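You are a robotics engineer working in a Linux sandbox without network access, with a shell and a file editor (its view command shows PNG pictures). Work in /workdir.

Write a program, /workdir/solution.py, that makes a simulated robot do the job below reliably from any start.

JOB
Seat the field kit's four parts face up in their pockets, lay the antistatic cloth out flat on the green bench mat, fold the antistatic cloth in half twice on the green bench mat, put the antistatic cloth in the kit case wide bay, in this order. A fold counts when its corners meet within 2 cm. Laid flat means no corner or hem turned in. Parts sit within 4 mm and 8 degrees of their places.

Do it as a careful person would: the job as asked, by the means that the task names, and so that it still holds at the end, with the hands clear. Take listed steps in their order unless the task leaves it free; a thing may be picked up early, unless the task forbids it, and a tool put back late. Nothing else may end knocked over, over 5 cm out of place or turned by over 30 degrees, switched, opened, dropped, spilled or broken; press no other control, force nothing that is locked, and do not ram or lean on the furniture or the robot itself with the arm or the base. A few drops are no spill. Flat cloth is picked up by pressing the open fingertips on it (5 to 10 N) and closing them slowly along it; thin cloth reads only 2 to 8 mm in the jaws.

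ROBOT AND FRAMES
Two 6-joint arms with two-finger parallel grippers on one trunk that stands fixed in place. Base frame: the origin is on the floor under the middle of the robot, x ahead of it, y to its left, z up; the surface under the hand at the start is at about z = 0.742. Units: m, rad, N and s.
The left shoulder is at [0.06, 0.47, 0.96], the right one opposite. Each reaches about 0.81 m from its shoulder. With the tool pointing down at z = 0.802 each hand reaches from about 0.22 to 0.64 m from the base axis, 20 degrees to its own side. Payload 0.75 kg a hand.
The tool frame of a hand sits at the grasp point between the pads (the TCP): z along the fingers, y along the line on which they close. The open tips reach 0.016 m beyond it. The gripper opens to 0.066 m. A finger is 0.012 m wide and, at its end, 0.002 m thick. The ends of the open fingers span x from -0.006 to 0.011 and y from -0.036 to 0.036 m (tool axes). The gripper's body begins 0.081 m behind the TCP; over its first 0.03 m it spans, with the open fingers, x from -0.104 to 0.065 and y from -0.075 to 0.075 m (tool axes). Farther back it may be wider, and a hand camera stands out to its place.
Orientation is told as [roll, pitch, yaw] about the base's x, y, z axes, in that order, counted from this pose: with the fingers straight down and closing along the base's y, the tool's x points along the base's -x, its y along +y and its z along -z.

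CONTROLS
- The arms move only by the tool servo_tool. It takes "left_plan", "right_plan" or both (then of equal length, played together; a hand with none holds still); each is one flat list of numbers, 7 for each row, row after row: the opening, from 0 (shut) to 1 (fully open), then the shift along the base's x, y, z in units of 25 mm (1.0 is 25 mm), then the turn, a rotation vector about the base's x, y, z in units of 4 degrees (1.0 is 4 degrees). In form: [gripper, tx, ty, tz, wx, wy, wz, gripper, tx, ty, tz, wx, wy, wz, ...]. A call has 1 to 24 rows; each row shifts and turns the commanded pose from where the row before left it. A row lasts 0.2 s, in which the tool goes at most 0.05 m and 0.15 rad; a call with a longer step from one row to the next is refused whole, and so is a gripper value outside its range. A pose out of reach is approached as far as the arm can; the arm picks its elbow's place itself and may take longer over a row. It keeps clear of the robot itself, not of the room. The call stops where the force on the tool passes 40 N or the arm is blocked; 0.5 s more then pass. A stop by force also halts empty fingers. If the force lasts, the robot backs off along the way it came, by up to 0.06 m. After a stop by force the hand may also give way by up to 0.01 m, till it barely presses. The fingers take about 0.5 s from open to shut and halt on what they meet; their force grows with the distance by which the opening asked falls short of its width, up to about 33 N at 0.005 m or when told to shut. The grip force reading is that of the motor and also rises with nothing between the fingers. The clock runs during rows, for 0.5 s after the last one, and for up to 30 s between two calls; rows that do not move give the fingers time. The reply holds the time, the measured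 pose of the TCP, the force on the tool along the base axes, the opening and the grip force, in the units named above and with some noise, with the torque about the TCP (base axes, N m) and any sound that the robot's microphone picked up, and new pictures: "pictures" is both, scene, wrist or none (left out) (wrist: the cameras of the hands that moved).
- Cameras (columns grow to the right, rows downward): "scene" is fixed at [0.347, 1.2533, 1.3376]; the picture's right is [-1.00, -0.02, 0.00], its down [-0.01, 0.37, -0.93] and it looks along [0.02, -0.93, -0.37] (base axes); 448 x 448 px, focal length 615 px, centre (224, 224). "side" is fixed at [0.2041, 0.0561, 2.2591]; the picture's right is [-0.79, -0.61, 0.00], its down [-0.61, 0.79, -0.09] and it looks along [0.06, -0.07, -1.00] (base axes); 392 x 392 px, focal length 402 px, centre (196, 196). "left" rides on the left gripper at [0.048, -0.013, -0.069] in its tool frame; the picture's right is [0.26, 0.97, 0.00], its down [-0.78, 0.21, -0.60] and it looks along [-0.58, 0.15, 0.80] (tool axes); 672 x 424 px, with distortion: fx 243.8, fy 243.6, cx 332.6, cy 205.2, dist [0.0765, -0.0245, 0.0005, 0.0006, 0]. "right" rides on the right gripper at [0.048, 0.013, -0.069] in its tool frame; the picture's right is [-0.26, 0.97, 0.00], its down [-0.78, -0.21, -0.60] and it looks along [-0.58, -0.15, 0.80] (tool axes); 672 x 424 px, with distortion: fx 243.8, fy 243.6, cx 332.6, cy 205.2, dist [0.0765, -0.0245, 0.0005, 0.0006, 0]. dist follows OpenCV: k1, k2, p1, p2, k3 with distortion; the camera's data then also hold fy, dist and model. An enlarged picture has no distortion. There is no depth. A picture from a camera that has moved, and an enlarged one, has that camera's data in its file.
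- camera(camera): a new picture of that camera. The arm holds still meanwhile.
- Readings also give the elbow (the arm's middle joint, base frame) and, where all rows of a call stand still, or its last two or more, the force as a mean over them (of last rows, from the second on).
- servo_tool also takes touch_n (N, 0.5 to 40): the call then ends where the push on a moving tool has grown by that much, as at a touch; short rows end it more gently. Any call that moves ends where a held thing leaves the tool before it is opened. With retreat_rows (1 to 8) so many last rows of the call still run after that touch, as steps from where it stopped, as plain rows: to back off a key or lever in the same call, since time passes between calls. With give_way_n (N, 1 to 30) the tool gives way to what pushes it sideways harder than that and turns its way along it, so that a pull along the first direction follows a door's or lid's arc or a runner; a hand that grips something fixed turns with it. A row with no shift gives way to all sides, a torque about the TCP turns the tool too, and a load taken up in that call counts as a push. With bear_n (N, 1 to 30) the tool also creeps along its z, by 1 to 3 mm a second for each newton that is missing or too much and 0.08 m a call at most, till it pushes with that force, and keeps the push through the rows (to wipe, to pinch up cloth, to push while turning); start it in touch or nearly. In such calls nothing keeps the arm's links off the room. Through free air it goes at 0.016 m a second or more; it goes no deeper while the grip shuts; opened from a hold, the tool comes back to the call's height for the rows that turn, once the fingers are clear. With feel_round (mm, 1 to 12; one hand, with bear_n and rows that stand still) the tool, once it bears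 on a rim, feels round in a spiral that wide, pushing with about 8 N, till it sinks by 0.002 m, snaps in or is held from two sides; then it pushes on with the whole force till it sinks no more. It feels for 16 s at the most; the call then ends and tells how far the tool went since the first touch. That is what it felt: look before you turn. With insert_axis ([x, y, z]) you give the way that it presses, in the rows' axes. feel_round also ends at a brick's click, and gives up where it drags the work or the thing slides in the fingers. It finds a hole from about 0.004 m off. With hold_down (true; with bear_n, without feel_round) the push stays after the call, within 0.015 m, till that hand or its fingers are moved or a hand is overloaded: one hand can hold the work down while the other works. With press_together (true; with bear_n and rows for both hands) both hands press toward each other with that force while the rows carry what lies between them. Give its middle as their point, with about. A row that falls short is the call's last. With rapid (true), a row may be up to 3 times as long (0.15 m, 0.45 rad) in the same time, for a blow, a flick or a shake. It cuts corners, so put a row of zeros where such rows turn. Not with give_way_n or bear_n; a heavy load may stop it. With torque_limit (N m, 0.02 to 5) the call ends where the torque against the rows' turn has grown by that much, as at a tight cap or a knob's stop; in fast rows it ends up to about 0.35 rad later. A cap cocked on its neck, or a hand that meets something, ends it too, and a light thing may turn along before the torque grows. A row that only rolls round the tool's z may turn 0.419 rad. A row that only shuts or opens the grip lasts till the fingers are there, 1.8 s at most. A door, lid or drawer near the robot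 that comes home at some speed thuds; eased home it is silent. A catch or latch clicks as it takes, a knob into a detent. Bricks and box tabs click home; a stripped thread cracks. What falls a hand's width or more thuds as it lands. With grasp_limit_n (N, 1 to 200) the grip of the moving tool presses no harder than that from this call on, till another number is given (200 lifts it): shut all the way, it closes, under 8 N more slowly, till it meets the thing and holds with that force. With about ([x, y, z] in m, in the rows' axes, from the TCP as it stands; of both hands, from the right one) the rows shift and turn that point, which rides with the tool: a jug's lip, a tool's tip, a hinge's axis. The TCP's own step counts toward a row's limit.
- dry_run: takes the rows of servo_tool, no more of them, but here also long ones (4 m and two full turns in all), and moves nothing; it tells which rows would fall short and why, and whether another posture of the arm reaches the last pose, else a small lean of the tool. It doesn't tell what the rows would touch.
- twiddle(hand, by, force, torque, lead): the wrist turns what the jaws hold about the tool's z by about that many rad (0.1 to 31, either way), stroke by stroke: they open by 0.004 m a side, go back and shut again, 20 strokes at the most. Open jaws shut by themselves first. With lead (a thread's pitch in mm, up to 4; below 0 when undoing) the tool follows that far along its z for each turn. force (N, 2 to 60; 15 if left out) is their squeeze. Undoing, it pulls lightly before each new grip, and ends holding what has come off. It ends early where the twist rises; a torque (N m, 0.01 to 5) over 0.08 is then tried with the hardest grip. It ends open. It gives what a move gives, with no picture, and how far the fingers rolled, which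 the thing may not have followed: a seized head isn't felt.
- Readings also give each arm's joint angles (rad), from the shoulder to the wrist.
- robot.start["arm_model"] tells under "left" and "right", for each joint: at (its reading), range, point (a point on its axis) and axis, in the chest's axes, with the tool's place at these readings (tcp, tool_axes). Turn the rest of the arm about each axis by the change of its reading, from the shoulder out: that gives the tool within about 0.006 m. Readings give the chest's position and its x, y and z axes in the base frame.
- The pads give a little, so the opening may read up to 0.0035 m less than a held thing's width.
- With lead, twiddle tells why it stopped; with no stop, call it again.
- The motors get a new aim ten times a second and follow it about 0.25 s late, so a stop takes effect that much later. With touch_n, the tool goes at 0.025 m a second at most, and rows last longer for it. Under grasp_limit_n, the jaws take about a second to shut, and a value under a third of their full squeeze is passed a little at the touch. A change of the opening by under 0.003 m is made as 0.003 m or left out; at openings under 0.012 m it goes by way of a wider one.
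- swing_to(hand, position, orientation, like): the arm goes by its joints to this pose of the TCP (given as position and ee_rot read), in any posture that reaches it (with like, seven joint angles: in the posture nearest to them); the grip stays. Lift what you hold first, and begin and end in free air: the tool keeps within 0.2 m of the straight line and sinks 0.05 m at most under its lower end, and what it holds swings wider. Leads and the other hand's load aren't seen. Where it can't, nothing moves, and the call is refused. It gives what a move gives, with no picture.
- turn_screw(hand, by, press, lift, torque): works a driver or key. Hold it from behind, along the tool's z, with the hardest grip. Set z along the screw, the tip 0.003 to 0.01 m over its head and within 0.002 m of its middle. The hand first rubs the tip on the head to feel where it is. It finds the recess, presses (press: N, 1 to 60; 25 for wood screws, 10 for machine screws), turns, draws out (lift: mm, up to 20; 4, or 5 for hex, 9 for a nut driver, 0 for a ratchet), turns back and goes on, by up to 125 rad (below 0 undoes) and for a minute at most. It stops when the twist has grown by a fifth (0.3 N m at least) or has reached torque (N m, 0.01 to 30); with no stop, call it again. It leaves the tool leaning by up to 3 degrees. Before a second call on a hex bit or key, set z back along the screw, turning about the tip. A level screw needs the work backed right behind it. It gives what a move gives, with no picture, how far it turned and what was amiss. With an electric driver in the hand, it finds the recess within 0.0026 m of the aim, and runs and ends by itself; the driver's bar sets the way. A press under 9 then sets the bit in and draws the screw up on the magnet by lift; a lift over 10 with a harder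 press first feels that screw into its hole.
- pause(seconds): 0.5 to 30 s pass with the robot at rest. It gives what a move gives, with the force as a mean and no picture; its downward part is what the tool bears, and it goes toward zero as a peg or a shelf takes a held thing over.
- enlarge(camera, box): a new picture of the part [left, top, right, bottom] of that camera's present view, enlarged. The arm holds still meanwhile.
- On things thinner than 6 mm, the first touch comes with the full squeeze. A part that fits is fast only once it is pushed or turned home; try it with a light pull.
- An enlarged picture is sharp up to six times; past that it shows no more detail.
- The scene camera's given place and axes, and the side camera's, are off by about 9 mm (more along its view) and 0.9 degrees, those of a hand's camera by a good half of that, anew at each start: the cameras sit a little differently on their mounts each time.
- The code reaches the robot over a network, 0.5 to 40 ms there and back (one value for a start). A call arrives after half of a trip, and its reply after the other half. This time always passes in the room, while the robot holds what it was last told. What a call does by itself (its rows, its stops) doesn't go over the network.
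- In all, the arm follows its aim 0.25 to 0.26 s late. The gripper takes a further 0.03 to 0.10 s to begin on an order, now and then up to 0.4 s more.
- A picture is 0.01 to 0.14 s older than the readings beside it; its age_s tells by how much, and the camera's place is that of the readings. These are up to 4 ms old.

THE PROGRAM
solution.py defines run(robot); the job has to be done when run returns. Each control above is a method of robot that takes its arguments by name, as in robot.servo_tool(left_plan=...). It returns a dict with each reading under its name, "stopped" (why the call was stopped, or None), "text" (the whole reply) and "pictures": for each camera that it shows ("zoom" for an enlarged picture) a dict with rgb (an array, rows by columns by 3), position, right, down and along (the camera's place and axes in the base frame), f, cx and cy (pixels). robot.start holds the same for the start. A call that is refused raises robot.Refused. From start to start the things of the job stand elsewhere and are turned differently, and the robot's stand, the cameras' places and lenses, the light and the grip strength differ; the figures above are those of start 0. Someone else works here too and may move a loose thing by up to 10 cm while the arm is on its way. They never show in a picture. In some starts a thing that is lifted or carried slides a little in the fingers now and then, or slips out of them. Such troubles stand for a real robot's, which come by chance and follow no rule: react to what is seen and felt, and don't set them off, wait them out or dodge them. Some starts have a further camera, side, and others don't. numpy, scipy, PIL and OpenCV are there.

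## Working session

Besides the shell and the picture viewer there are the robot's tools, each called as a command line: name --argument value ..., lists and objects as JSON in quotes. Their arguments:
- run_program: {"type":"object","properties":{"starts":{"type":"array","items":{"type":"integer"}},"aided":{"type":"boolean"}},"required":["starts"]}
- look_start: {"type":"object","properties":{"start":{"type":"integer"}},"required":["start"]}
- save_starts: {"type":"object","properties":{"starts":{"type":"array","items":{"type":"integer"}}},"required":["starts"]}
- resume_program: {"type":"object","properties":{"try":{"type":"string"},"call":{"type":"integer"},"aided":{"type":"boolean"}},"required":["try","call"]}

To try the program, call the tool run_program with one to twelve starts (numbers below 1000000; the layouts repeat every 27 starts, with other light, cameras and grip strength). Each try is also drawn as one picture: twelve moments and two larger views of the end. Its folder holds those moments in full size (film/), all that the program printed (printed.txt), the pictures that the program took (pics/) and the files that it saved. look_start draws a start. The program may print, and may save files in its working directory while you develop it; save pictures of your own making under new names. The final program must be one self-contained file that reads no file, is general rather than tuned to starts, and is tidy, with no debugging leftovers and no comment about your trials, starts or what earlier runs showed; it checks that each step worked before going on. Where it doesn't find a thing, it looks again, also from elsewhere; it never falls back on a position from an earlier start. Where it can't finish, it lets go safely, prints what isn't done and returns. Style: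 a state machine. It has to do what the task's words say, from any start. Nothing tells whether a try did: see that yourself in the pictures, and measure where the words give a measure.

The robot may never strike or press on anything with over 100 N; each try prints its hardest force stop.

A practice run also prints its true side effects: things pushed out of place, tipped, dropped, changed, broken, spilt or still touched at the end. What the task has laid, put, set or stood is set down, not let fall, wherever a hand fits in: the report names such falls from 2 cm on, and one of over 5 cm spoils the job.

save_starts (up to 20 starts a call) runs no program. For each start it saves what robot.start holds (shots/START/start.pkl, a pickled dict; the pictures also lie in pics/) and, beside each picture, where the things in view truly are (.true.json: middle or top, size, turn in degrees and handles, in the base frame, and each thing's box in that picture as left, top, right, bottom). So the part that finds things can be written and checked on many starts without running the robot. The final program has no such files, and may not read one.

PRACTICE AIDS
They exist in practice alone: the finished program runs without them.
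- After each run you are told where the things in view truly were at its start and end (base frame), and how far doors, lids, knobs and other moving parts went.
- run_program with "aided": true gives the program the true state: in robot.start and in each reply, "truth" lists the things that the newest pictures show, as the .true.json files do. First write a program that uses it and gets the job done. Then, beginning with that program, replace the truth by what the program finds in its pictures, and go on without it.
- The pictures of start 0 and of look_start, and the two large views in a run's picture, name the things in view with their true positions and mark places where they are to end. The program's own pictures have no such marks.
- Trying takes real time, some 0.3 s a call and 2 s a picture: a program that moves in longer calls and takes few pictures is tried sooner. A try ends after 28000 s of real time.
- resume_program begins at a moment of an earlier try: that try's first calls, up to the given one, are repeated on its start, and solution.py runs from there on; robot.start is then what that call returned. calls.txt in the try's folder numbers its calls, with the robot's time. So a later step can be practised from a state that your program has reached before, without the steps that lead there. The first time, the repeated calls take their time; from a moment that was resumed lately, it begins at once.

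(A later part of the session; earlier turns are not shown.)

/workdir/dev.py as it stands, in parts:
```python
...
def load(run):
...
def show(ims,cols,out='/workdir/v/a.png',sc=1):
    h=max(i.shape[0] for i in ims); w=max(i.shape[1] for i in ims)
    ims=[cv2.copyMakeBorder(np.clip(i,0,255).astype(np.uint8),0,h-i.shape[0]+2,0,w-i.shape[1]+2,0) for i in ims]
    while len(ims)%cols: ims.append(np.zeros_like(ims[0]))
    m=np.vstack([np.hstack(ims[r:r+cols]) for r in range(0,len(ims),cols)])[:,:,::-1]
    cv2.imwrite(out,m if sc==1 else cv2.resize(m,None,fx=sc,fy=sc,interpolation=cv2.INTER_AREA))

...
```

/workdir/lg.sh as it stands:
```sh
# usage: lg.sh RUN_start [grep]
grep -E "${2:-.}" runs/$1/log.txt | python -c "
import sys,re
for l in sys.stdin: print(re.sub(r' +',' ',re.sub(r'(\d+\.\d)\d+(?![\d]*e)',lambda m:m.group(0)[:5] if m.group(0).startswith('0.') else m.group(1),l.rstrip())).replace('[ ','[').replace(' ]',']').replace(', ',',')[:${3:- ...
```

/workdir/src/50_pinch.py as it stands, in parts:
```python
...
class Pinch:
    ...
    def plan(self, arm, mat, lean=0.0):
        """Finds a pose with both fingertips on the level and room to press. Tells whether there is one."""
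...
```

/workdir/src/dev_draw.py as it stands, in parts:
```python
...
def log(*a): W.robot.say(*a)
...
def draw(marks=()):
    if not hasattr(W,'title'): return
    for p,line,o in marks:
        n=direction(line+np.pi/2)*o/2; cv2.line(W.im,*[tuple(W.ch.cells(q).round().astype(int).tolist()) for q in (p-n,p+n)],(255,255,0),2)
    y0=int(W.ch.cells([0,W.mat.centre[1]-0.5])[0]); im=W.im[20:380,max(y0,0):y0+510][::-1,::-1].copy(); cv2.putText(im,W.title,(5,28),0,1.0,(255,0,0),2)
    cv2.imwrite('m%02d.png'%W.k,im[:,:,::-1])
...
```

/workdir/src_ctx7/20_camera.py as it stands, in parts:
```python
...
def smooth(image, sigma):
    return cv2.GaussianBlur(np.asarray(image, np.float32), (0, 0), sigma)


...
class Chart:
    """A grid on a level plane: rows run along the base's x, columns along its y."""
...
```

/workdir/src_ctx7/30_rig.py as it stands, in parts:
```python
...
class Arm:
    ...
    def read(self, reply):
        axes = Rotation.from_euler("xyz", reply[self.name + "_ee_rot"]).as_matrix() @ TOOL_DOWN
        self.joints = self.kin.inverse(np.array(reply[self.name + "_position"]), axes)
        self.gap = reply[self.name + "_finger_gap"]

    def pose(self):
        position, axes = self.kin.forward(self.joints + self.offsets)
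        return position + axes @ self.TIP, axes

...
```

View /workdir/v/a.png

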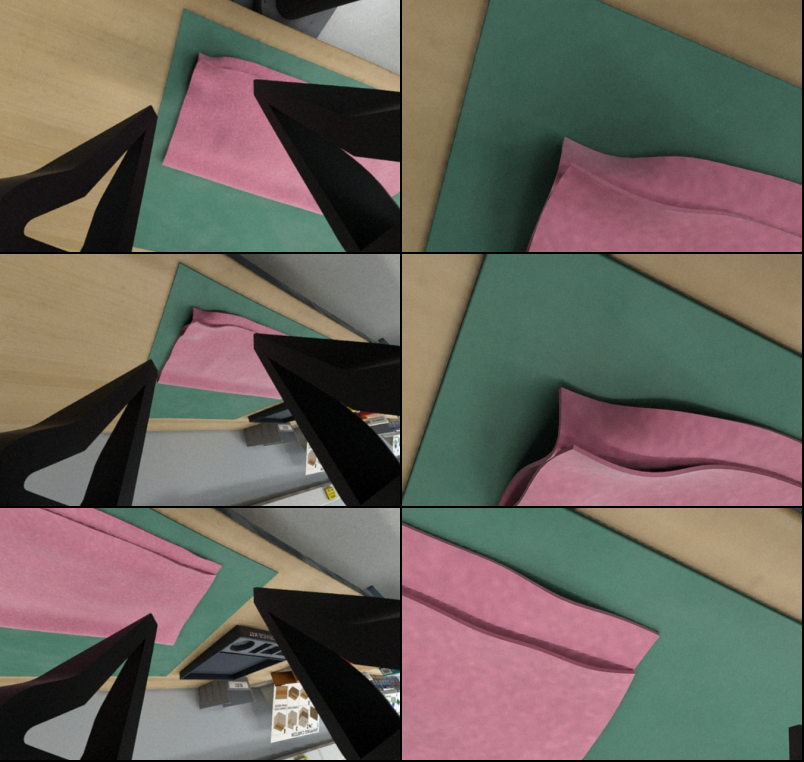

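```bash
cd /workdir; FULL=1 python fl.py 053 4 11 12 16 17 | cut -c1-260; for s in 11 12 16 17; do sh lg.sh 053_start$s "peek|placed|RES F2| end " 200 | tail -5; done
```

```text
4 294 _once BCDA l d1 s15/14 a-1 r d0 s14/14 a2 t0.07 g2.7; t0.07 g1.7; => R,L [[38,0,3],[2,-14,3]]
4 358 again 1 0.004 !l d0 s8/14 a8 t0.06 g1.7; !!r d-2 s18/22 a2 t0.35 g1.7; => [[29,13,3],[14,-31,18],[148,144,30]] max 221
4 586 _once B !!l d-0 s10/14 a-5 r d1 s13/14 a3 t0.07 g1.7; t0.07 g1.7; [free end isn't to be seen]
11 194 _once CDBA !!l d0 s27/14 a-0 r d-1 s10/14 a2 t0.07 g2.5; t0.07 g2.7; => R,L [[27,-4,3],[22,-2,4]]
11 269 again 1 0.004 l d2 s9/14 a5 t0.06 g2.8; !r d-0 s20/22 a0 t0.26 g2.7; => [[32,-2,2],[35,-15,40],[21,57,16]] max 77
12 162 _once ACDB !!l d2 s1/14 a-6 r d2 s14/14 a2 t0.07 g1.2; t0.07 g1.8; !l d0 s15/17 a-4 t0.06 g2.4; => R,L [[32,4,6],[21,-3,3]]
12 256 again 1 0.009 !!l d3 s11/14 a10 t0.16 g2.4; !!r d-2 s24/28 a1 t0.21 g8.4; => [[28,1,6],[35,1,21],[22,6,18]] max 40
12 572 _once D !l d3 s9/14 a-4 r d0 s12/14 a2 t0.07 g1.8; t0.07 g2.1; [free end isn't to be seen]
16 214 _once ABCD !l d-1 s12/14 a-2 r d0 s-5/14 a1 !t0.07 g1.8; t0.07 g1.6; => R,L [[52,2,3],[19,-4,8]]
16 283 again 1 0.004 !l d3 s10/14 a7 t0.31 g1.8; r d-7 s20/23 a-2 t0.55 g4.4; => [[51,3,3],[37,35,27],[32,49,10]] max 59
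17 437 _once BADC !l d1 s11/14 a-4 r d0 s16/14 a3 t0.07 g1.8; t0.07 g2.0; => R,L [[10,3,17],[10,-6,14]]
17 508 again 2 0.004 l d2 s11/14 a3 t0.12 g2.9; V(6.1 -1.6>1.2 1.8) !!r d-4 s15/22 a4 t0.21 g3.4; => [[10,3,8],[-4,2,7],[-1,18,25]] max 30
322 t409 peek R pinched [[342,24,73],[325,23,79],[294,-281,1],[321,-279,3]]
327 t415 end [0.376 -0.120 1.5 0.172] [0.376 -0.100 1.6] 84 16 49 [[341,41,144],[324,39,151],[289,-115,1],[315,-113,3]]
333 t423 placed [array([-0.608,1.2,14.4]),array([0.179,-0.533,19.3])] [np.float64(0.022),np.float64(0.029)]
334 t423 peek placed [[328,-91,25],[312,-93,34],[289,-115,1],[315,-113,2]]
350 t436 RES F2 [[324,-130,40],[310,-58,16],[289,-115,1],[321,-117,2]] [[286,41],[305,-128],[463,-153],[466,40]] 0.255
315 t381 end [0.390 -0.112 1.4 0.170] [0.392 -0.100 1.5] 59 36 48 [[303,-106,1],[346,52,132],[365,45,138],[334,-103,5]]
318 t386 placed [array([0.381,-0.578,20.9]),array([0.294,-0.144 ,20.1])] [np.float64(0.021),np.float64(0.029)]
319 t386 peek placed [[303,-106,1],[334,-66,20],[347,-80,23],[331,-104,8]]
335 t400 RES F2 [[303,-106,1],[325,-100,18],[338,-105,21],[331,-105,6]] [[323,59],[306,-100],[483,-125],[496,55]] 0.249
609 t744 TROUBLE the cloth's free end isn't to be seen
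338 t424 peek R pinched [[394,39,58],[392,-252,3],[343,-258,1],[385,45,58]]
343 t430 end [0.427 -0.096 1.3 0.162] [0.436 -0.100 1.4] 56 7 42 [[393,47,148],[396,-87,3],[346,-91,1],[383,53,147]]
347 t437 placed [array([0.145,0.526,18.9]),array([0.386,0.996,20.4])] [np.float64(0.021),np.float64(0.027)]
348 t437 peek placed [[374,-63,30],[399,-89,4],[346,-91,1],[366,-55,32]]
364 t450 RES F2 [[383,-56,27],[397,-88,3],[346,-91,1],[378,-42,10]] [[370,66],[349,-104],[532,-85],[558,39]] 0.236
568 t726 peek R pinched [[300,-3,84],[299,12,65],[292,-300,1],[304,-296,15]]
573 t733 end [0.363 -0.114 1.4 0.173] [0.377 -0.100 1.5] 89 15 48 [[299,33,156],[297,50,138],[275,-107,1],[286,-103,15]]
579 t741 placed [array([0.273,-0.914,19.5]),array([-0.256,-0.877,18.6])] [np.float64(0.022),np.float64(0.031)]
580 t741 peek placed [[278,-92,40],[281,-70,30],[275,-107,1],[286,-103,15]]
596 t755 RES F2 [[269,-105,7],[272,-89,25],[273,-107,1],[283,-104,8]] [[287,61],[276,-104],[448,-128],[464,48]] 0.251
```

```bash
cd /workdir; python - <<'E'
from dev import *
ims=[]
for s in (11,12,16,17):
    L,rig,V,ex=load('053_start%d'%s)
    z=[i for i,(n,kw,r) in enumerate(L) if n=='enlarge']
    print(s,[(i,L[i][1]['camera']) for i in z])
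    pk=[i for i in V if V[i].arm=='right' and V[i].gap<0.02 and L[i][0]=='camera' and i<z[1]]
    ims+=[cv2.resize(L[z[0]][2]['pictures']['zoom']['rgb'],(330,210),interpolation=cv2.INTER_AREA), cv2.resize(V[pk[-1]].rgb[20:300,110:560],(330,210),interpolation=cv2.INTER_AREA),cv2.resize(L[z[3]][2]['pictures']['zoom']['rgb'],(330,210),interpolation=cv2.INTER_AREA)]
show(ims,3)
E
```

```text
11 [(335, 'scene'), (351, 'scene'), (354, 'right')]Traceback (most recent call last):
  File "<stdin>", line 8, in <module>
IndexError: list index out of range
```

View /workdir/v/a.png

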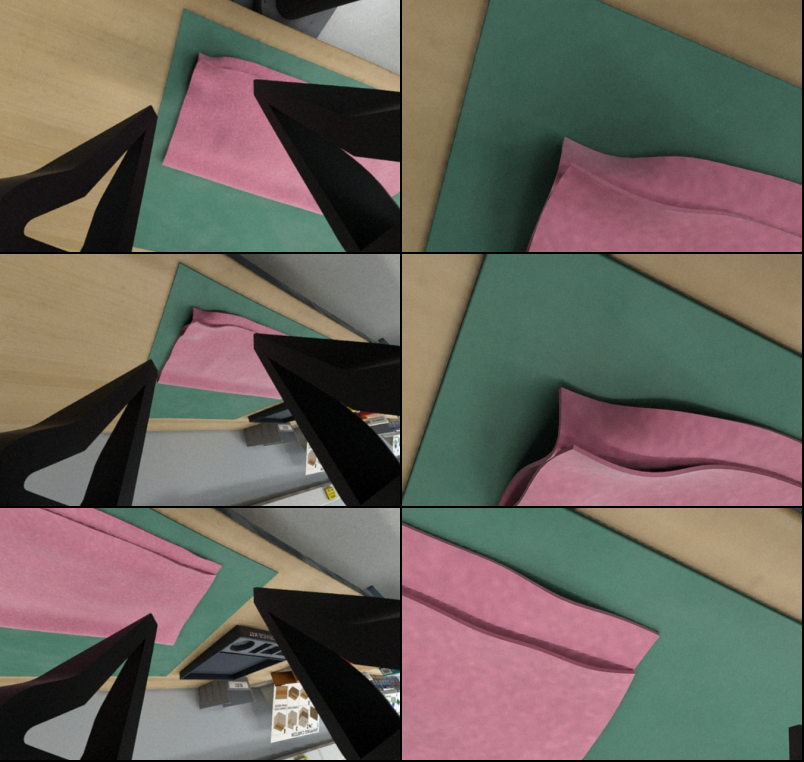

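```bash
cd /workdir; for r in 030 051 053; do echo $r; cat runs/${r}_start*/log.txt | grep -c " slid "; cat runs/${r}_start*/log.txt | grep STOP | cut -d' ' -f4- | sed 's/[0-9.-]\+/N/g' | cut -c1-130 | sort | uniq -c | sort -rn | head -4; cat runs/${r}_start*/log.txt | grep " P " | awk '{print $5,$NF}' | sort | uniq -c; done; sed -n '/^def close_on_cloth/,/^def take_up/p' src_ctx7/50_pinch.py
```

```text
030
160
     43 stopped in row N (right hand): the held thing left the tool; the commanded pose is now the measured one
     23 stopped in row N (left hand): the held thing left the tool; the commanded pose is now the measured one
      1 stopped in row N (right hand): the force on the tool passed its limit at N N (the readings are from after the stop); the commanded
    139 scoop OK
     21 scoop fail
051
91
     35 stopped in row N (right hand): the held thing left the tool; the commanded pose is now the measured one
     27 stopped in row N (left hand): the held thing left the tool; the commanded pose is now the measured one
      1 stopped in row N (right hand): the force on the tool passed its limit at N N (the readings are from after the stop); the commanded
     77 scoop OK
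     14 scoop fail
053
236
    106 stopped in row N (right hand): the held thing left the tool; the commanded pose is now the measured one
     74 stopped in row N (left hand): the held thing left the tool; the commanded pose is now the measured one
      4 stopped in row N (left hand): the force on the tool passed its limit at N N (the readings are from after the stop); the commanded 
      1 stopped in row N (right hand): the force on the tool passed its limit at N N (the readings are from after the stop); the commanded
      5 ridge OK
      1 ridge fail
    189 scoop OK
     41 scoop fail
def close_on_cloth(rig, pinches, force):
    """Presses the open fingers down, then in turns slides each tool as its pinch asks and shuts it a little."""
    rig.grip({arm: arm.opening for arm in pinches}, 7, bear_n=force)
    start = {arm: arm.pose()[0] for arm in pinches}
    led = {arm: np.zeros(3) for arm in pinches}
    count = int(np.ceil(max(pinch.opening for pinch in pinches.values()) / X.step))

    def slid(arm):
        return (arm.pose()[0] - start[arm]) * [1, 1, 0]
    for step in range(count - 1):
        for attempt in range(X.attempts):
            rows = {}
            for arm, pinch in pinches.items():
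                way = at(pinch.closing, 0)
                behind = pinch.slide() * (step + 1) / (count - 0.5) - slid(arm)
                lead = np.clip(behind @ way, 0, 0.006) * way + X.across * (behind - (behind @ way) * way)
                if attempt and np.linalg.norm(lead) < 0.002:
                    continue
                lead += way * X.lead * pinch.scoops * (step == 0) + 1e-4 * UP
                led[arm] += lead
                spin = np.cross(way, UP) * (pinch.roll((step + 0.5) / count) - pinch.roll(max(step - 0.5, 0) / count)) * (not attempt)
                rows[arm] = [(arm.opening, (lead - np.cross(spin, pinch.pose[1] @ arm.TIP)) / 2, spin / 2)] * 2
            if rows and rig.shift(rows, bear_n=force):
                led = {arm: slid(arm) for arm in pinches}
                rig.grip({arm: arm.opening for arm in pinches}, 4, bear_n=force)
        rig.shift({arm: [(pinch.opening * (1 - (step + 1) / count) * (step < count - 2), np.zeros(3))]
                   for arm, pinch in pinches.items()}, **X.pics)
    for arm, pinch in pinches.items():
        pinch.held = arm.pose()[0][:2]
        pinch.depth = pinch.bite + (start[arm] - pinch.pose[0])[:2] @ pinch.closing
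        log('slid', arm.name, pinch.depth - pinch.bite, slid(arm)[:2] @ pinch.closing, pinch.opening / 2, 'across', cross(pinch.closing, slid(arm)), led[arm][:2])
    rig.shift({arm: [(0, at(0.6 * (slid(arm) - led[arm]), 0.008))] + [(0, 3e-5 * UP)] * 2 for arm in pinches})


def take_up(rig, level, choices, lift=0.035):
```

```bash
cd /workdir; python - <<'E'
from dev import *
L,rig,V,ex=load('053_start11')
import re
for i in range(199,222):
    n,kw,r=L[i]
    if n!='servo_tool': continue
    a=rig.left; a.read(r); p,ax=a.pose(); plan=np.array(kw.get('left_plan',[0]*7)).reshape(-1,7)
    print(i,len(plan),'sh',(plan[:,1:4].sum(0)*25).round(1),'sp',(plan[:,4:].sum(0)*4).round(1),'tip',(p*1e3).round(1),'roll %.3f'%ax[2,1],'F',np.array(r['left_force']).round(0),'g%.1f'%(a.gap*1e3),'B' if 'bear_n' in kw else '',(r['stopped'] or '')[:40])
E
```

```text
199 1 sh [-1.5  1.2 -0.1] sp [-0.1  0.4  0.1] tip [309.1  81.7 748.3] roll 0.067 F [ 3. -4.  3.] g27.7  
200 1 sh [0 0 0] sp [0 0 0] tip [309.   81.8 748.1] roll 0.067 F [ 2. -4.  3.] g27.7  
201 7 sh [0. 0. 0.] sp [0. 0. 0.] tip [309.1  81.7 742.4] roll 0.068 F [-1.  3. 10.] g28.1 B 
202 2 sh [2.1 0.1 0.1] sp [ 0.  -0.7  0. ] tip [309.2  81.6 742.4] roll 0.068 F [-4.  5. 12.] g28.1 B 
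203 2 sh [2.2 0.2 0.1] sp [ 0.  -0.1  0. ] tip [309.2  81.5 742.5] roll 0.077 F [-4.  4. 14.] g28.6 B 
204 2 sh [2.1 0.2 0.1] sp [0. 0. 0.] tip [309.2  81.5 742.5] roll 0.077 F [-7.  6. 10.] g28.3 B 
205 2 sh [2.1 0.2 0.1] sp [0. 0. 0.] tip [309.3  81.5 742.5] roll 0.077 F [-10.  12.  10.] g28.4 B 
206 2 sh [2.  0.2 0.1] sp [0. 0. 0.] tip [309.4  81.3 742.4] roll 0.075 F [-12.  14.  11.] g28.6 B 
207 1 sh [0. 0. 0.] sp [0. 0. 0.] tip [308.1  81.  742. ] roll 0.070 F [-11.  13.  13.] g23.7  
208 2 sh [4.9 0.7 0.1] sp [ 0.  -0.5  0. ] tip [309.   80.8 742.4] roll 0.074 F [-12.  10.  10.] g23.7 B 
209 2 sh [4.9 0.9 0.1] sp [ 0.  -0.3  0. ] tip [324.6  83.9 742.3] roll 0.085 F [-4.  4.  5.] g20.4 B 
210 1 sh [0. 0. 0.] sp [0. 0. 0.] tip [326.4  84.3 742.2] roll 0.088 F [-7. 10.  5.] g16.5  
211 2 sh [-0.1 -2.2  0.1] sp [ 0.  -0.4  0. ] tip [327.   84.2 742.2] roll 0.094 F [-12.  16.  18.] g17.2 B 
212 2 sh [ 0.  -2.2  0.1] sp [0. 0. 0.] tip [326.8  84.1 742.2] roll 0.092 F [-8. 11.  8.] g16.9 B 
213 1 sh [0. 0. 0.] sp [0. 0. 0.] tip [327.4  82.8 742.3] roll 0.092 F [-6. 12.  8.] g12.2  
214 2 sh [-0.5 -0.9  0.1] sp [ 0.  -1.9  0. ] tip [327.7  82.9 742.4] roll 0.092 F [-2.  3.  2.] g10.9 B stopped in row 1 (left hand): the held t
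215 4 sh [0. 0. 0.] sp [0. 0. 0.] tip [328.3  82.9 742. ] roll 0.092 F [-7.  9. 18.] g11.3 B 
216 1 sh [0 0 0] sp [0 0 0] tip [330.2  82.3 742. ] roll 0.098 F [-0.  0.  3.] g12.0 B stopped in row 2 (left hand): the held t
217 4 sh [0. 0. 0.] sp [0. 0. 0.] tip [333.5  81.7 742.1] roll 0.106 F [-7. 10. 13.] g10.2 B 
218 1 sh [0. 0. 0.] sp [0. 0. 0.] tip [336.5  81.8 742.5] roll 0.107 F [-3.  6. 10.] g2.7  
219 3 sh [ 3.8 -0.3  8.1] sp [0. 0. 0.] tip [335.5  82.5 742.8] roll 0.100 F [-5.  7.  1.] g2.5  
220 3 sh [ 5.8 -3.2 43.2] sp [-0.1  1.3  0.4] tip [336.   82.2 772.4] roll 0.062 F [-1. -0. -8.] g2.5  
221 13 sh [ 78.6   6.4 321.8] sp [-11.1  -6.4   2.4] tip [ 422.3   77.5 1093.1] roll 0.164 F [ 5. -7. -1.] g2.5  
```

```bash
cd /workdir; ls runs | sed 's/_start.*//' | uniq -c | tr '\n' ' ' | sed 's/  */ /g'; python fl.py 051 $(ls runs | grep ^051 | sed 's/.*start//') | grep -v once | cut -c1-150
```

```text
 1 003 1 004 4 005 2 006 4 007 4 008 8 009 1 010 6 011 1 012 1 013 1 014 1 015 1 016 1 017 1 018 1 019 1 020 1 021 1 022 1 023 1 024 1 025 1 026 1 027 8 028 10 029 10 030 1 031 1 032 8 033 1 034 1 035 1 036 1 037 1 038 1 039 1 040 1 041 1 042 1 043 1 044 1 045 6 046 1 047 5 048 1 049 6 050 8 051 1 052 10 053 1 514 again => [[13,0,5],[16,-20,3],[150,108,31]] max 187
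1 595 stow => [[17,2,5],[17,-18,3],[118,116,18]] max 168
17 762 again => [[23,9,5],[25,-21,11],[22,1,14]] max 35
17 845 stow => [[22,14,6],[23,-12,20],[18,6,15]] max 31
2 555 again => [[2,12,4],[8,-16,19],[26,34,30]] max 54
2 639 stow => [[2,9,7],[1,-20,9],[21,19,34]] max 50
4 535 again => [[10,16,3],[13,-3,12],[141,145,21]] max 203
4 620 stow => [[7,16,5],[9,-3,15],[62,125,8]] max 140
6 475 again => [[-20,40,11],[-5,-8,15],[-9,20,21]] max 50
6 556 stow => [[-26,34,15],[1,-15,14],[-12,13,19]] max 56
8 579 again => [[-24,31,7],[7,-9,3],[23,166,28]] max 177
8 662 stow => [[-31,19,9],[14,-10,27],[-48,119,8]] max 144
```

```bash
cd /workdir; python - <<'E'
from dev import *
ims=[]
for s in (11,12,16,17):
    L,rig,V,ex=load('053_start%d'%s)
    z=[i for i,(n,kw,r) in enumerate(L) if n=='enlarge' and kw['camera']=='scene']
    zr=[i for i,(n,kw,r) in enumerate(L) if n=='enlarge' and kw['camera']=='right' and i>z[1]]
    pk=[i for i in V if V[i].arm=='right' and V[i].gap<0.02 and L[i][0]=='camera' and i<z[1]]
    R=lambda im: cv2.resize(np.float32(im),(330,210),interpolation=cv2.INTER_AREA)
    ims+=[R(V[pk[-2]].rgb[40:320,130:570]), R(V[pk[-1]].rgb[40:320,130:570]),R(L[z[1]][2]['pictures']['zoom']['rgb'][80:-80])]
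show(ims,3)
E
```

```text
(no output)
```

View /workdir/v/a.png

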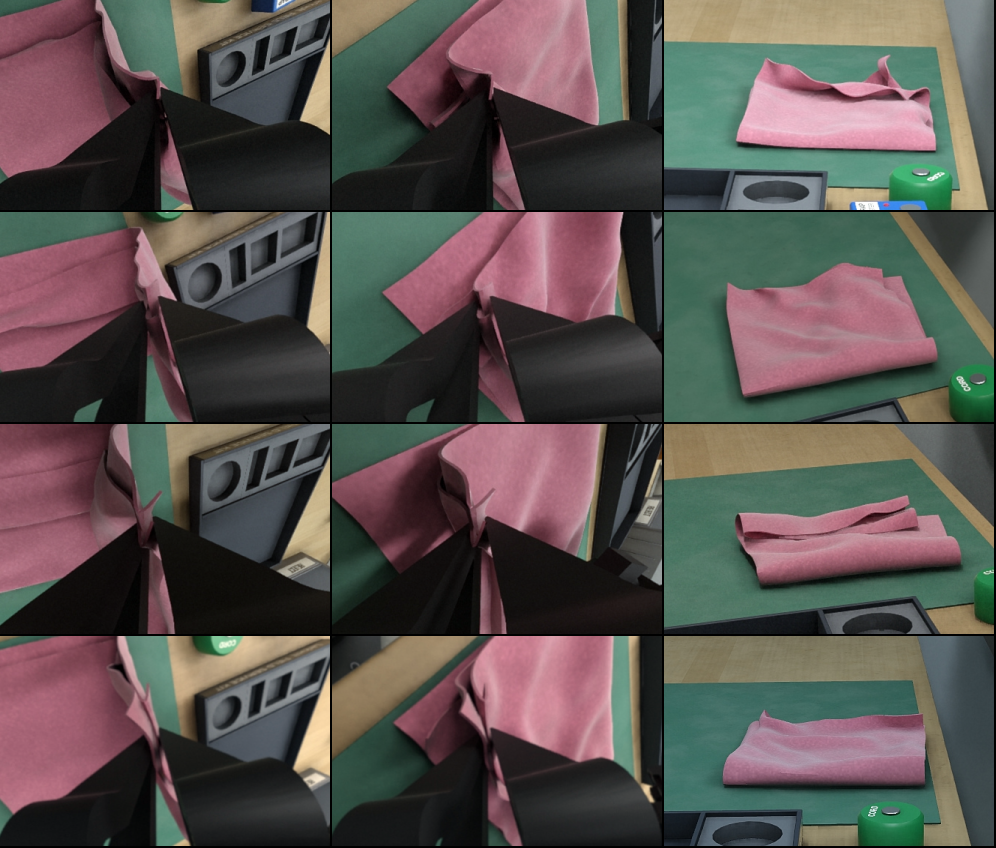

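```bash
cd /workdir; python - <<'E'
from dev import *
L,rig,V,ex=load('053_start17')
for i in (437,505,596):
    for j in range(i,0,-1):
        t=[t for t in L[j][2].get('truth') or [] if 'cloth' in t['name']]
        if t: print(j,t[0]); break
E
nproc; free -g | head -2; python -c "import mujoco" 2>&1 | tail -1; which gcc g++ cc clang; python -c "import numba" 2>&1 | tail -1
```

```text
437 {'name': 'antistatic cloth', 'centre': [0.459, -0.065, 0.744], 'corners': [[0.283, 0.103, 0.751], [0.292, -0.221, 0.743], [0.622, -0.238, 0.757], [0.626, 0.104, 0.749]], 'top_z': 0.757, 'own_corners': [[0.283, 0.103, 0.751], [0.626, 0.104, 0.749], [0.622, -0.238, 0.757], [0.301, -0.226, 0.753]], 'lies_open': 0.97}
505 {'name': 'antistatic cloth', 'centre': [0.374, -0.134, 0.746], 'corners': [[0.287, 0.036, 0.743], [0.295, -0.307, 0.743], [0.463, -0.301, 0.743], [0.451, 0.041, 0.758]], 'top_z': 0.761, 'own_corners': [[0.297, 0.03, 0.756], [0.287, 0.036, 0.743], [0.295, -0.307, 0.743], [0.305, -0.304, 0.759]], 'lies_open': 0.5}
596 {'name': 'antistatic cloth', 'centre': [0.359, -0.03, 0.748], 'corners': [[0.269, -0.105, 0.749], [0.444, -0.113, 0.744], [0.453, 0.044, 0.743], [0.279, 0.056, 0.757]], 'top_z': 0.77, 'own_corners': [[0.269, -0.105, 0.749], [0.272, -0.089, 0.767], [0.273, -0.107, 0.743], [0.283, -0.104, 0.75]], 'lies_open': 0.25}
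2
               total        used        free      shared  buff/cache   available
Mem:               3           0           3           0           0           3
ModuleNotFoundError: No module named 'numba'which: no gcc in (/usr/local/sbin:/usr/local/bin:/usr/sbin:/usr/bin:/sbin:/bin)
which: no g++ in (/usr/local/sbin:/usr/local/bin:/usr/sbin:/usr/bin:/sbin:/bin)
which: no cc in (/usr/local/sbin:/usr/local/bin:/usr/sbin:/usr/bin:/sbin:/bin)
which: no clang in (/usr/local/sbin:/usr/local/bin:/usr/sbin:/usr/bin:/sbin:/bin)
```

```bash
cd /workdir; python - <<'E'
import glob,re,numpy as np
for r in ('030','034','035','036','051','053'):
    rows=[]
    for f in glob.glob(f'runs/{r}_start*/log.txt'):
        for l in open(f):
            w=l.split()
            if len(w)>6 and w[2]=='slid':
                n=[float(x) for x in re.findall(r'-?\d+\.\d*(?:e-?\d+)?',' '.join(w[4:]))]
                rows.append(n[:4])
    if not rows: continue
    a=np.array([x for x in rows if len(x)==4])*1e3
    print(r,len(a),'d',np.percentile(a[:,0],[5,50,95]).round(1),'slid-goal',np.percentile(a[:,1]-a[:,2],[5,25,50,75,95]).round(1),'across',np.percentile(abs(a[:,3]),[50,90]).round(1))
E
sed -n 1,40p seq.py; cat h2m.py | head -40; cat mkres.py
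```

```text
from dev import *
def seq(run,ids,cols=7,sc=0.75):
    L,rig,V,extra=load(run); ims=[]
    for i in ids:
        r=L[i][2]; c,p=list(r['pictures'].items())[0]; a=getattr(rig,c); a.read(r); v=View(p,*a.eye(a.joints_at(p))); q=v.pixels(a.pose()[0]).astype(int)
        im=v.rgb[max(q[1]-110,0):q[1]+50,q[0]-90:q[0]+90]; ims.append(cv2.resize(im*1.3,None,fx=sc,fy=sc,interpolation=cv2.INTER_CUBIC))
    show(ims,cols); return L,rig
def trials(run,sc=0.75):
    L,rig,V,extra=load(run); rows=[]; cur=[]
    T=[int(l.split()[0]) for l in open(f'runs/{run}/log.txt') if ' TRIAL ' in l]; a0=0; ims=[]
    for t in T:
        ids=[i for i in range(a0,t+1) if L[i][0]=='servo_tool' and L[i][2]['pictures']]; a0=t+1
        ids=(ids[:1]*8+ids)[-7:]
        for i in ids:
            r=L[i][2]; c,p=list(r['pictures'].items())[0]; a=getattr(rig,c); a.read(r); v=View(p,*a.eye(a.joints_at(p))); q=v.pixels(a.pose()[0]).astype(int)
            im=v.rgb[max(q[1]-110,0):q[1]+50,q[0]-90:q[0]+90] if i!=ids[-1] else cv2.resize(v.rgb[max(q[1]-160,0):q[1]+80,q[0]-135:q[0]+135],(180,160))
            ims.append(cv2.resize(im*1.3,None,fx=sc,fy=sc,interpolation=cv2.INTER_CUBIC))
        a.read(L[ids[0]][2]); p0=a.pose()[0]; out=[]
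        for i in ids[:-1]: a.read(L[i][2]); out.append('%.0f/%.1f/%.0f'%(distance(a.pose()[0],p0)*1e3,a.pose()[0][2]*1e3-742,L[i][2][a.name+'_force'][2]))
        print(*out)
    show(ims,7)
def strip(runs,sc=0.8,cols=7):
    ims=[]
    for run in runs:
        L,rig,V,extra=load(run); last=-9; out=[]
        for i,(n,kw,r) in enumerate(L):
            if n=='servo_tool' and r['pictures']:
                if i-last>3:
                    while len(ims)%cols: ims.append(np.zeros((8,8,3)))
                    print(*out); out=[]; p0=None
                last=i; c,p=list(r['pictures'].items())[0]; a=getattr(rig,c); a.read(r); v=View(p,*a.eye(a.joints_at(p))); q=v.pixels(a.pose()[0]).astype(int)
                p0=a.pose()[0] if p0 is None else p0
                out.append('%.0f/%.1f/%.0f%s'%(distance(a.pose()[0],p0)*1e3,a.pose()[0][2]*1e3-742,r[a.name+'_force'][2],'S'*bool(r['stopped'])))
                ims.append(cv2.resize(v.rgb[max(q[1]-110,0):q[1]+50,q[0]-90:q[0]+90]*1.3,None,fx=sc,fy=sc,interpolation=cv2.INTER_CUBIC))
        print(*out)
    show(ims,cols)
def strip2(runs,arm,sc=0.8,cols=8):
    ims=[]
    for run in runs:
        L,rig,V,extra=load(run); out=[]; a=getattr(rig,arm); p0=None
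def body(rig,mat):
    L,R=rig.arms
    sh=see_cloth(rig,mat,mat.centre+[-0.1,0]); nl,nr,fr,fl=sh.corners(); u=unit(fl-nl); v=-left_of(u)
    T=[(R,nr+0.07*u+0.012*v+0.0*u,-v,'2lay'),(R,nl+0.06*u,v,'2lay'),(R,nl-0.02*u-0.0*v+0.06*v,v,'mat'),(L,fl-0.03*u,v,'2lay'),(L,fl-0.06*u-0.045*v,v,'mat')]
    T[0]=(R,nr+0.07*u,-v,'2lay'); T[2]=(R,nl+0.03*u-0.04*v,v,'mat')
    for a,p,d,name in T:
        o=rig.arms[a is L]; rig.travel({o:parked(o)})
        P=Pinch(p if name=='mat' else sh.edge_near(p)[0],d,0.03,0.009); X.thick=0.008; X.maxroll=0.5
        if not P.plan(a,mat.level): log('no pose'); continue
        a.opening=P.opening; tip,ax=P.pose
        rig.move({a:[(tip+0.08*UP,ax),(tip+0.02*UP,ax)]}); rig.settle({a:(tip+0.018*UP,ax)},0.002,2); rig.move({a:[(tip+0.003*UP,ax)]},0.06); rig.settle({a:(tip+0.003*UP,ax)},0.0015,3)
        rig.grip({a:a.opening},8,bear_n=7); way=at(P.closing,0); out=[]
        for s in [0]+[-1]*9+[1]*7:
            spin=np.cross(way,UP)*0.03*s
            if s: rig.shift({a:[(a.opening,(1e-4*UP-np.cross(spin,ax@a.TIP))/3,spin/3)]*3},bear_n=7)
            t,A=a.pose(); y=A[:,1]*np.sign(A[:,1]@way); out.append((y[2]*P.opening*1e3,(t[2]-mat.level)*1e3,(t-tip)@way*1e3))
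        log('V',a.name,name,'tilt %.2f'%np.arccos(-ax[2,2]),np.round(out,2).tolist())
        rig.move({a:[shifted(a,0.07*UP)]})
run=guarded(body,True)
from dev import *
import base64,zlib
D=[]
for name in sys.argv[1:]:
    L,rig,V,extra=load(name)
    st={k:v for k,v in L[0][2].items() if k not in('text','truth')}; st['pictures']={c:{k:(v.tolist() if hasattr(v,'tolist') else v) for k,v in p.items() if k!='rgb'} for c,p in st['pictures'].items()}
    keys=np.array([[r['time'],*r['left_position'],*r['right_position']] for n,kw,r in L if 'left_position' in r],np.float32)
    D.append((name,keys,st,extra['mat'],{a.name:(a.offsets,a.mount,a.gains,np.packbits(a.fingers).tobytes(),a.fingers.shape) for a in rig.arms},{k:v for k,v in extra.items() if k not in('left','right','mat')}))
    print(name,[(i,n[0]) for i,(n,kw,r) in enumerate(L)][-6:])
open('res.py','w').write('''
def resumed(robot):
    import base64,zlib
    D=pickle.loads(zlib.decompress(base64.b64decode(%r)))
    r=robot.pause(seconds=0.5); key=np.array([r['time'],*r['left_position'],*r['right_position']])
    W.name,_,robot.start,m,A,W.more=min(D,key=lambda d:(abs(d[1]-key)@[0.001,1,1,1,1,1,1]).min()); rig=Rig(robot); log('resumed',W.name)
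    for a in rig.arms:
        a.offsets,a.mount,a.gains,f,sh=A[a.name]; a.fingers=np.unpackbits(np.frombuffer(f,np.uint8))[:sh[0]*sh[1]].reshape(sh)>0
        a.read(r); a.opening=FULL_OPENING if a.gap>0.06 else (0 if a.gap<0.01 else a.gap)
    return rig,Mat(*m)
'''%base64.b64encode(zlib.compress(pickle.dumps(D))))Traceback (most recent call last):
  File "<stdin>", line 12, in <module>
IndexError: too many indices for array: array is 1-dimensional, but 2 were indexed
```

```bash
cd /workdir; grep -h " slid " runs/030_start4/log.txt | head -3; grep -h " slid " runs/051_start4/log.txt | head -3; python - <<'E'
import glob,re,numpy as np
for r in ('030','033','034','035','051','053'):
    rows=[]
    for f in glob.glob(f'runs/{r}_start*/log.txt'):
        for l in open(f):
            w=l.split()
            if len(w)>6 and w[2]=='slid':
                n=[float(x) for x in re.findall(r'-?\d+\.\d*(?:e-?\d+)?',' '.join(w[4:]))]
                rows.append((n+[0,0])[:4])
    if not rows: continue
    a=np.array(rows)*1e3
    if r=='030': a=np.c_[a[:,0]*0,a[:,:3]]
    print(r,len(a),'d',np.percentile(a[:,0],[5,50,95]).round(1),'slid-goal',np.percentile(a[:,1]-a[:,2],[5,25,50,75,95]).round(1),'across',np.percentile(abs(a[:,3]),[50,90]).round(1))
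E
sed -n '/^def close_on_cloth/,/^def take_up/p' runs/030_start4/solution.py; grep -n "def roll" -A4 runs/030_start4/solution.py; grep -n "self.pose = " -A2 runs/030_start4/solution.py | head; grep "^class X" runs/030_start4/solution.py
```

```text
60 t59 slid right 0.0009 0.0151 0.017
91 t98 slid left 0.0003 0.0066 0.013
91 t98 slid right -0.0022 0.0063 0.013
241 t227 slid right 0.0048 0.0174 0.017 across -0.0018 [0.0092 0.0076]
284 t287 slid left -0.0009 0.0191 0.017 across 0.0052 [ 0.0002 -0.0171]
284 t287 slid right 0.0029 0.0131 0.013 across -0.0042 [0.0087 0.004 ]
030 160 d [0. 0. 0.] slid-goal [-19.1 -14.4 -11.6  -9.   -5.2] across [14. 17.]
033 270 d [-3.8  0.3  3.7] slid-goal [-7.9 -4.6 -2.6 -0.7  3.6] across [0. 0.]
034 5 d [-0.9  0.1  3.5] slid-goal [0.  0.6 1.2 1.9 4.3] across [0. 0.]
035 5 d [-0.8  0.6  2.1] slid-goal [-9.1 -1.9  0.1  1.   3.4] across [25.9 28. ]
051 91 d [-4.   0.2  3.2] slid-goal [-8.6 -2.  -0.3  2.5  7.8] across [2.6 5. ]
053 236 d [-4.1  0.3  4.7] slid-goal [-12.4  -3.7  -1.6   0.6   5.4] across [2.4 5.7]
def close_on_cloth(rig, pinches, force):
    """Presses the open fingers down and shuts them step by step while each tool slides as its pinch asks."""
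    rig.grip({arm: arm.opening for arm in pinches}, 6, bear_n=force)
    start = {arm: arm.pose()[0] for arm in pinches}
    led = {arm: np.zeros(3) for arm in pinches}
    count = int(np.ceil(max(pinch.opening for pinch in pinches.values()) / 0.007))
    for step in range(0 if any(pinch.scoops for pinch in pinches.values()) else 1, count + 1):
        rows = {}
        for arm, pinch in pinches.items():
            behind = pinch.slide() * max(step - 1, 0) / count - (arm.pose()[0] - start[arm]) * [1, 1, 0]
            shift = (pinch.slide() / count if step else 0.008 * unit(pinch.slide())) + 0.8 * behind + 1e-4 * UP
            led[arm] += shift
            opening = pinch.opening * (1 - step / count)
            rows[arm] = [((arm.opening + opening) / 2, shift / 2), (opening, shift / 2)]
        if rig.shift(rows, bear_n=force):
            led = {arm: arm.pose()[0] - start[arm] for arm in pinches}
    for arm, pinch in pinches.items():
        pinch.held = arm.pose()[0][:2]
        pinch.depth = pinch.bite + (start[arm] - pinch.pose[0])[:2] @ pinch.closing
        log('slid', arm.name, (start[arm] - pinch.pose[0])[:2] @ pinch.closing, (pinch.held - start[arm][:2]) @ pinch.closing, pinch.opening / 2)
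    rig.shift({arm: [(0, (arm.pose()[0] - start[arm] - led[arm]) * [0.8, 0.8, 0] + 0.006 * UP)] + [(0, 3e-5 * UP)] * 2
               for arm in pinches})


def take_up(rig, level, choices, least=EMPTY_JAWS):
794:        self.opening = self.yaw = self.closing = self.pose = self.held = self.depth = None
795-
796-    def plan(self, arm, level, lean=0.0):
--
810:                self.pose = tip + 0.006 * UP, leaned(axes, -self.closing, 0.002 * self.scoops / self.opening)
811-                return True
812-        return False
class X: inset1=0.025; out1=0.003; inset2=0.035; bite2=0.03; creep=0.004; out2=0.0
```

```bash
cd /workdir; grep -n "enlarge" -B8 -A8 src/4*.py | head -70; sed -n 1,60p src/10_geometry.py | grep -n "^def \|^class \|^[A-Z_]* =" ; grep -n "def parked" -A8 src/40_survey.py; grep -n "def hanging_from" -A8 src/40_survey.py;  grep -n "^class Frame" -A24 src/10_geometry.py; grep -n "^class Mat" -A14 src/40_survey.py
```

```text
10:UP = np.array([0.0, 0.0, 1.0])
11:TOOL_DOWN = np.diag([-1.0, 1.0, -1.0])
12:TIP_LENGTH = 0.016
13:FULL_OPENING = 0.066
16:class Trouble(Exception):
22:def unit(v):
26:def wrap(angle, period=2 * np.pi):
30:def heading(v):
34:def cross(a, b):
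38:def distance(a, b):
42:def left_of(v):
46:def direction(angle):
50:def at(xy, z):
54:def turn(vector):
58:def turn_vector(matrix):
104:def parked(arm):
105-    return np.array([0.27, 0.5 * arm.side, 1.05]), tool_axes(0.0)
106-
107-
108-def hanging_from(wrist, axes, arm):
109-    """The pose whose wrist is at the given point."""
110-    return wrist + axes[:, 2] * (arm.kin.hand + TIP_LENGTH), axes
111-
112-
108:def hanging_from(wrist, axes, arm):
109-    """The pose whose wrist is at the given point."""
110-    return wrist + axes[:, 2] * (arm.kin.hand + TIP_LENGTH), axes
111-
112-
113-def survey(rig, nudge=0.0):
114-    """Views the mat from several postures of each arm and calibrates on it."""
115-    border = []
116-    for arm in rig.arms:
71:class Frame:
72-    """Place and turn of a thing that lies on the bench."""
73-
74-    def __init__(self, x, y, yaw):
75-        self.centre, self.yaw = np.array([x, y], float), float(yaw)
76-        self.axes = about(2, self.yaw)[:2, :2]
77-
78-    def to_base(self, points):
79-        points = np.array(points, float)
80-        points[..., :2] = points[..., :2] @ self.axes.T + self.centre
81-        return points
82-
83-    def to_local(self, points):
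84-        points = np.array(points, float)
85-        points[..., :2] = (points[..., :2] - self.centre) @ self.axes
86-        return points
87-
88-    def numbers(self):
89-        return np.r_[self.centre, self.yaw]
90-
91-
92-class Kinematics:
93-    """One arm, elbow up. Joints: azimuth, elevation, elbow bend, forearm roll, wrist bend, tool roll."""
94-
95-    FLANGE = np.array([[0.0, 0.0, 1.0], [0.0, 1.0, 0.0], [-1.0, 0.0, 0.0]])
15:class Mat(Frame):
16-    """The bench mat: its place, the height of its top and its edges as seen from the robot."""
17-
18-    def __init__(self, x, y, yaw, level):
19-        super().__init__(x, y, yaw)
20-        self.level, self.case = level, None
21-        (self.near, self.right), (self.far, self.left) = self.centre - MAT_HALF, self.centre + MAT_HALF
22-
23-
24-def find_camera_mount(arm, pictures):
25-    """Where the hand's camera sits, from the open fingers, which stay dark in all its pictures."""
26-    bright = np.median([picture["rgb"].max(-1) for picture in pictures], 0).astype(np.float32)
27-    view = View(pictures[0], *arm.told_mount)
28-    fingers = blobs(bright < (np.percentile(bright, 10) + np.median(bright[:120])) / 2, 3000)[:2]
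29-    if len(fingers) < 2:
```

```bash
cd /workdir; python - <<'E'
from dev import *
L,rig,V,ex=load('052_start4')
for i in (26,27):
    p=list(L[i][2]['pictures'].values())[0]; print({k:(v.shape if k=='rgb' else v) for k,v in p.items()}, L[i][1])
def band(v,c,sgn):
    ch=Chart(c-[0.03,0.1],c+[0.11,0.1],0.746,0.0005); v.hidden=None if v.lens[0]==0 else v.hidden
    rgb,sh=ch.draw(v); g=np.log(smooth(rgb[...,0],1.0)+5)
    gx=np.zeros_like(g); gx[2:-2]=g[4:]-g[:-4]
    return [(rgb*sh[...,None])[::-1,::-1],np.repeat(np.clip(128+400*gx*sh,0,255)[::-1,::-1,None],3,2)]
ims=[]
for i,c in ((18,np.array([0.31,-0.23])),(19,np.array([0.31,-0.23])),(26,np.array([0.31,0.0]))): ims+=band(V[i],c,1)
show(ims[::2]+ims[1::2],3,sc=0.8)
E
```

```text
{'position': array([ 0.2125, -0.015 ,  0.8783]), 'right': array([-0.5439,  0.8383,  0.0372]), 'down': array([0.425 , 0.237 , 0.8736]), 'along': array([ 0.7236,  0.491 , -0.4852]), 'f': 243.8, 'cx': 332.6, 'cy': 205.2, 'fy': 243.6, 'dist': array([ 0.0765, -0.0245,  0.0005,  0.0006,  0.    ]), 'model': 'radial', 'age_s': 0.033, 'rgb': (424, 672, 3)} {'camera': 'right'}
{'position': array([ 0.2125, -0.015 ,  0.8783]), 'right': array([-0.5439,  0.8383,  0.0372]), 'down': array([0.425 , 0.237 , 0.8736]), 'along': array([ 0.7236,  0.491 , -0.4852]), 'f': 1024.3, 'cx': 264.9, 'cy': 661.7, 'age_s': 0.05, 'rgb': (422, 672, 3)} {'camera': 'right', 'box': [269, 44, 431, 147]}
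```

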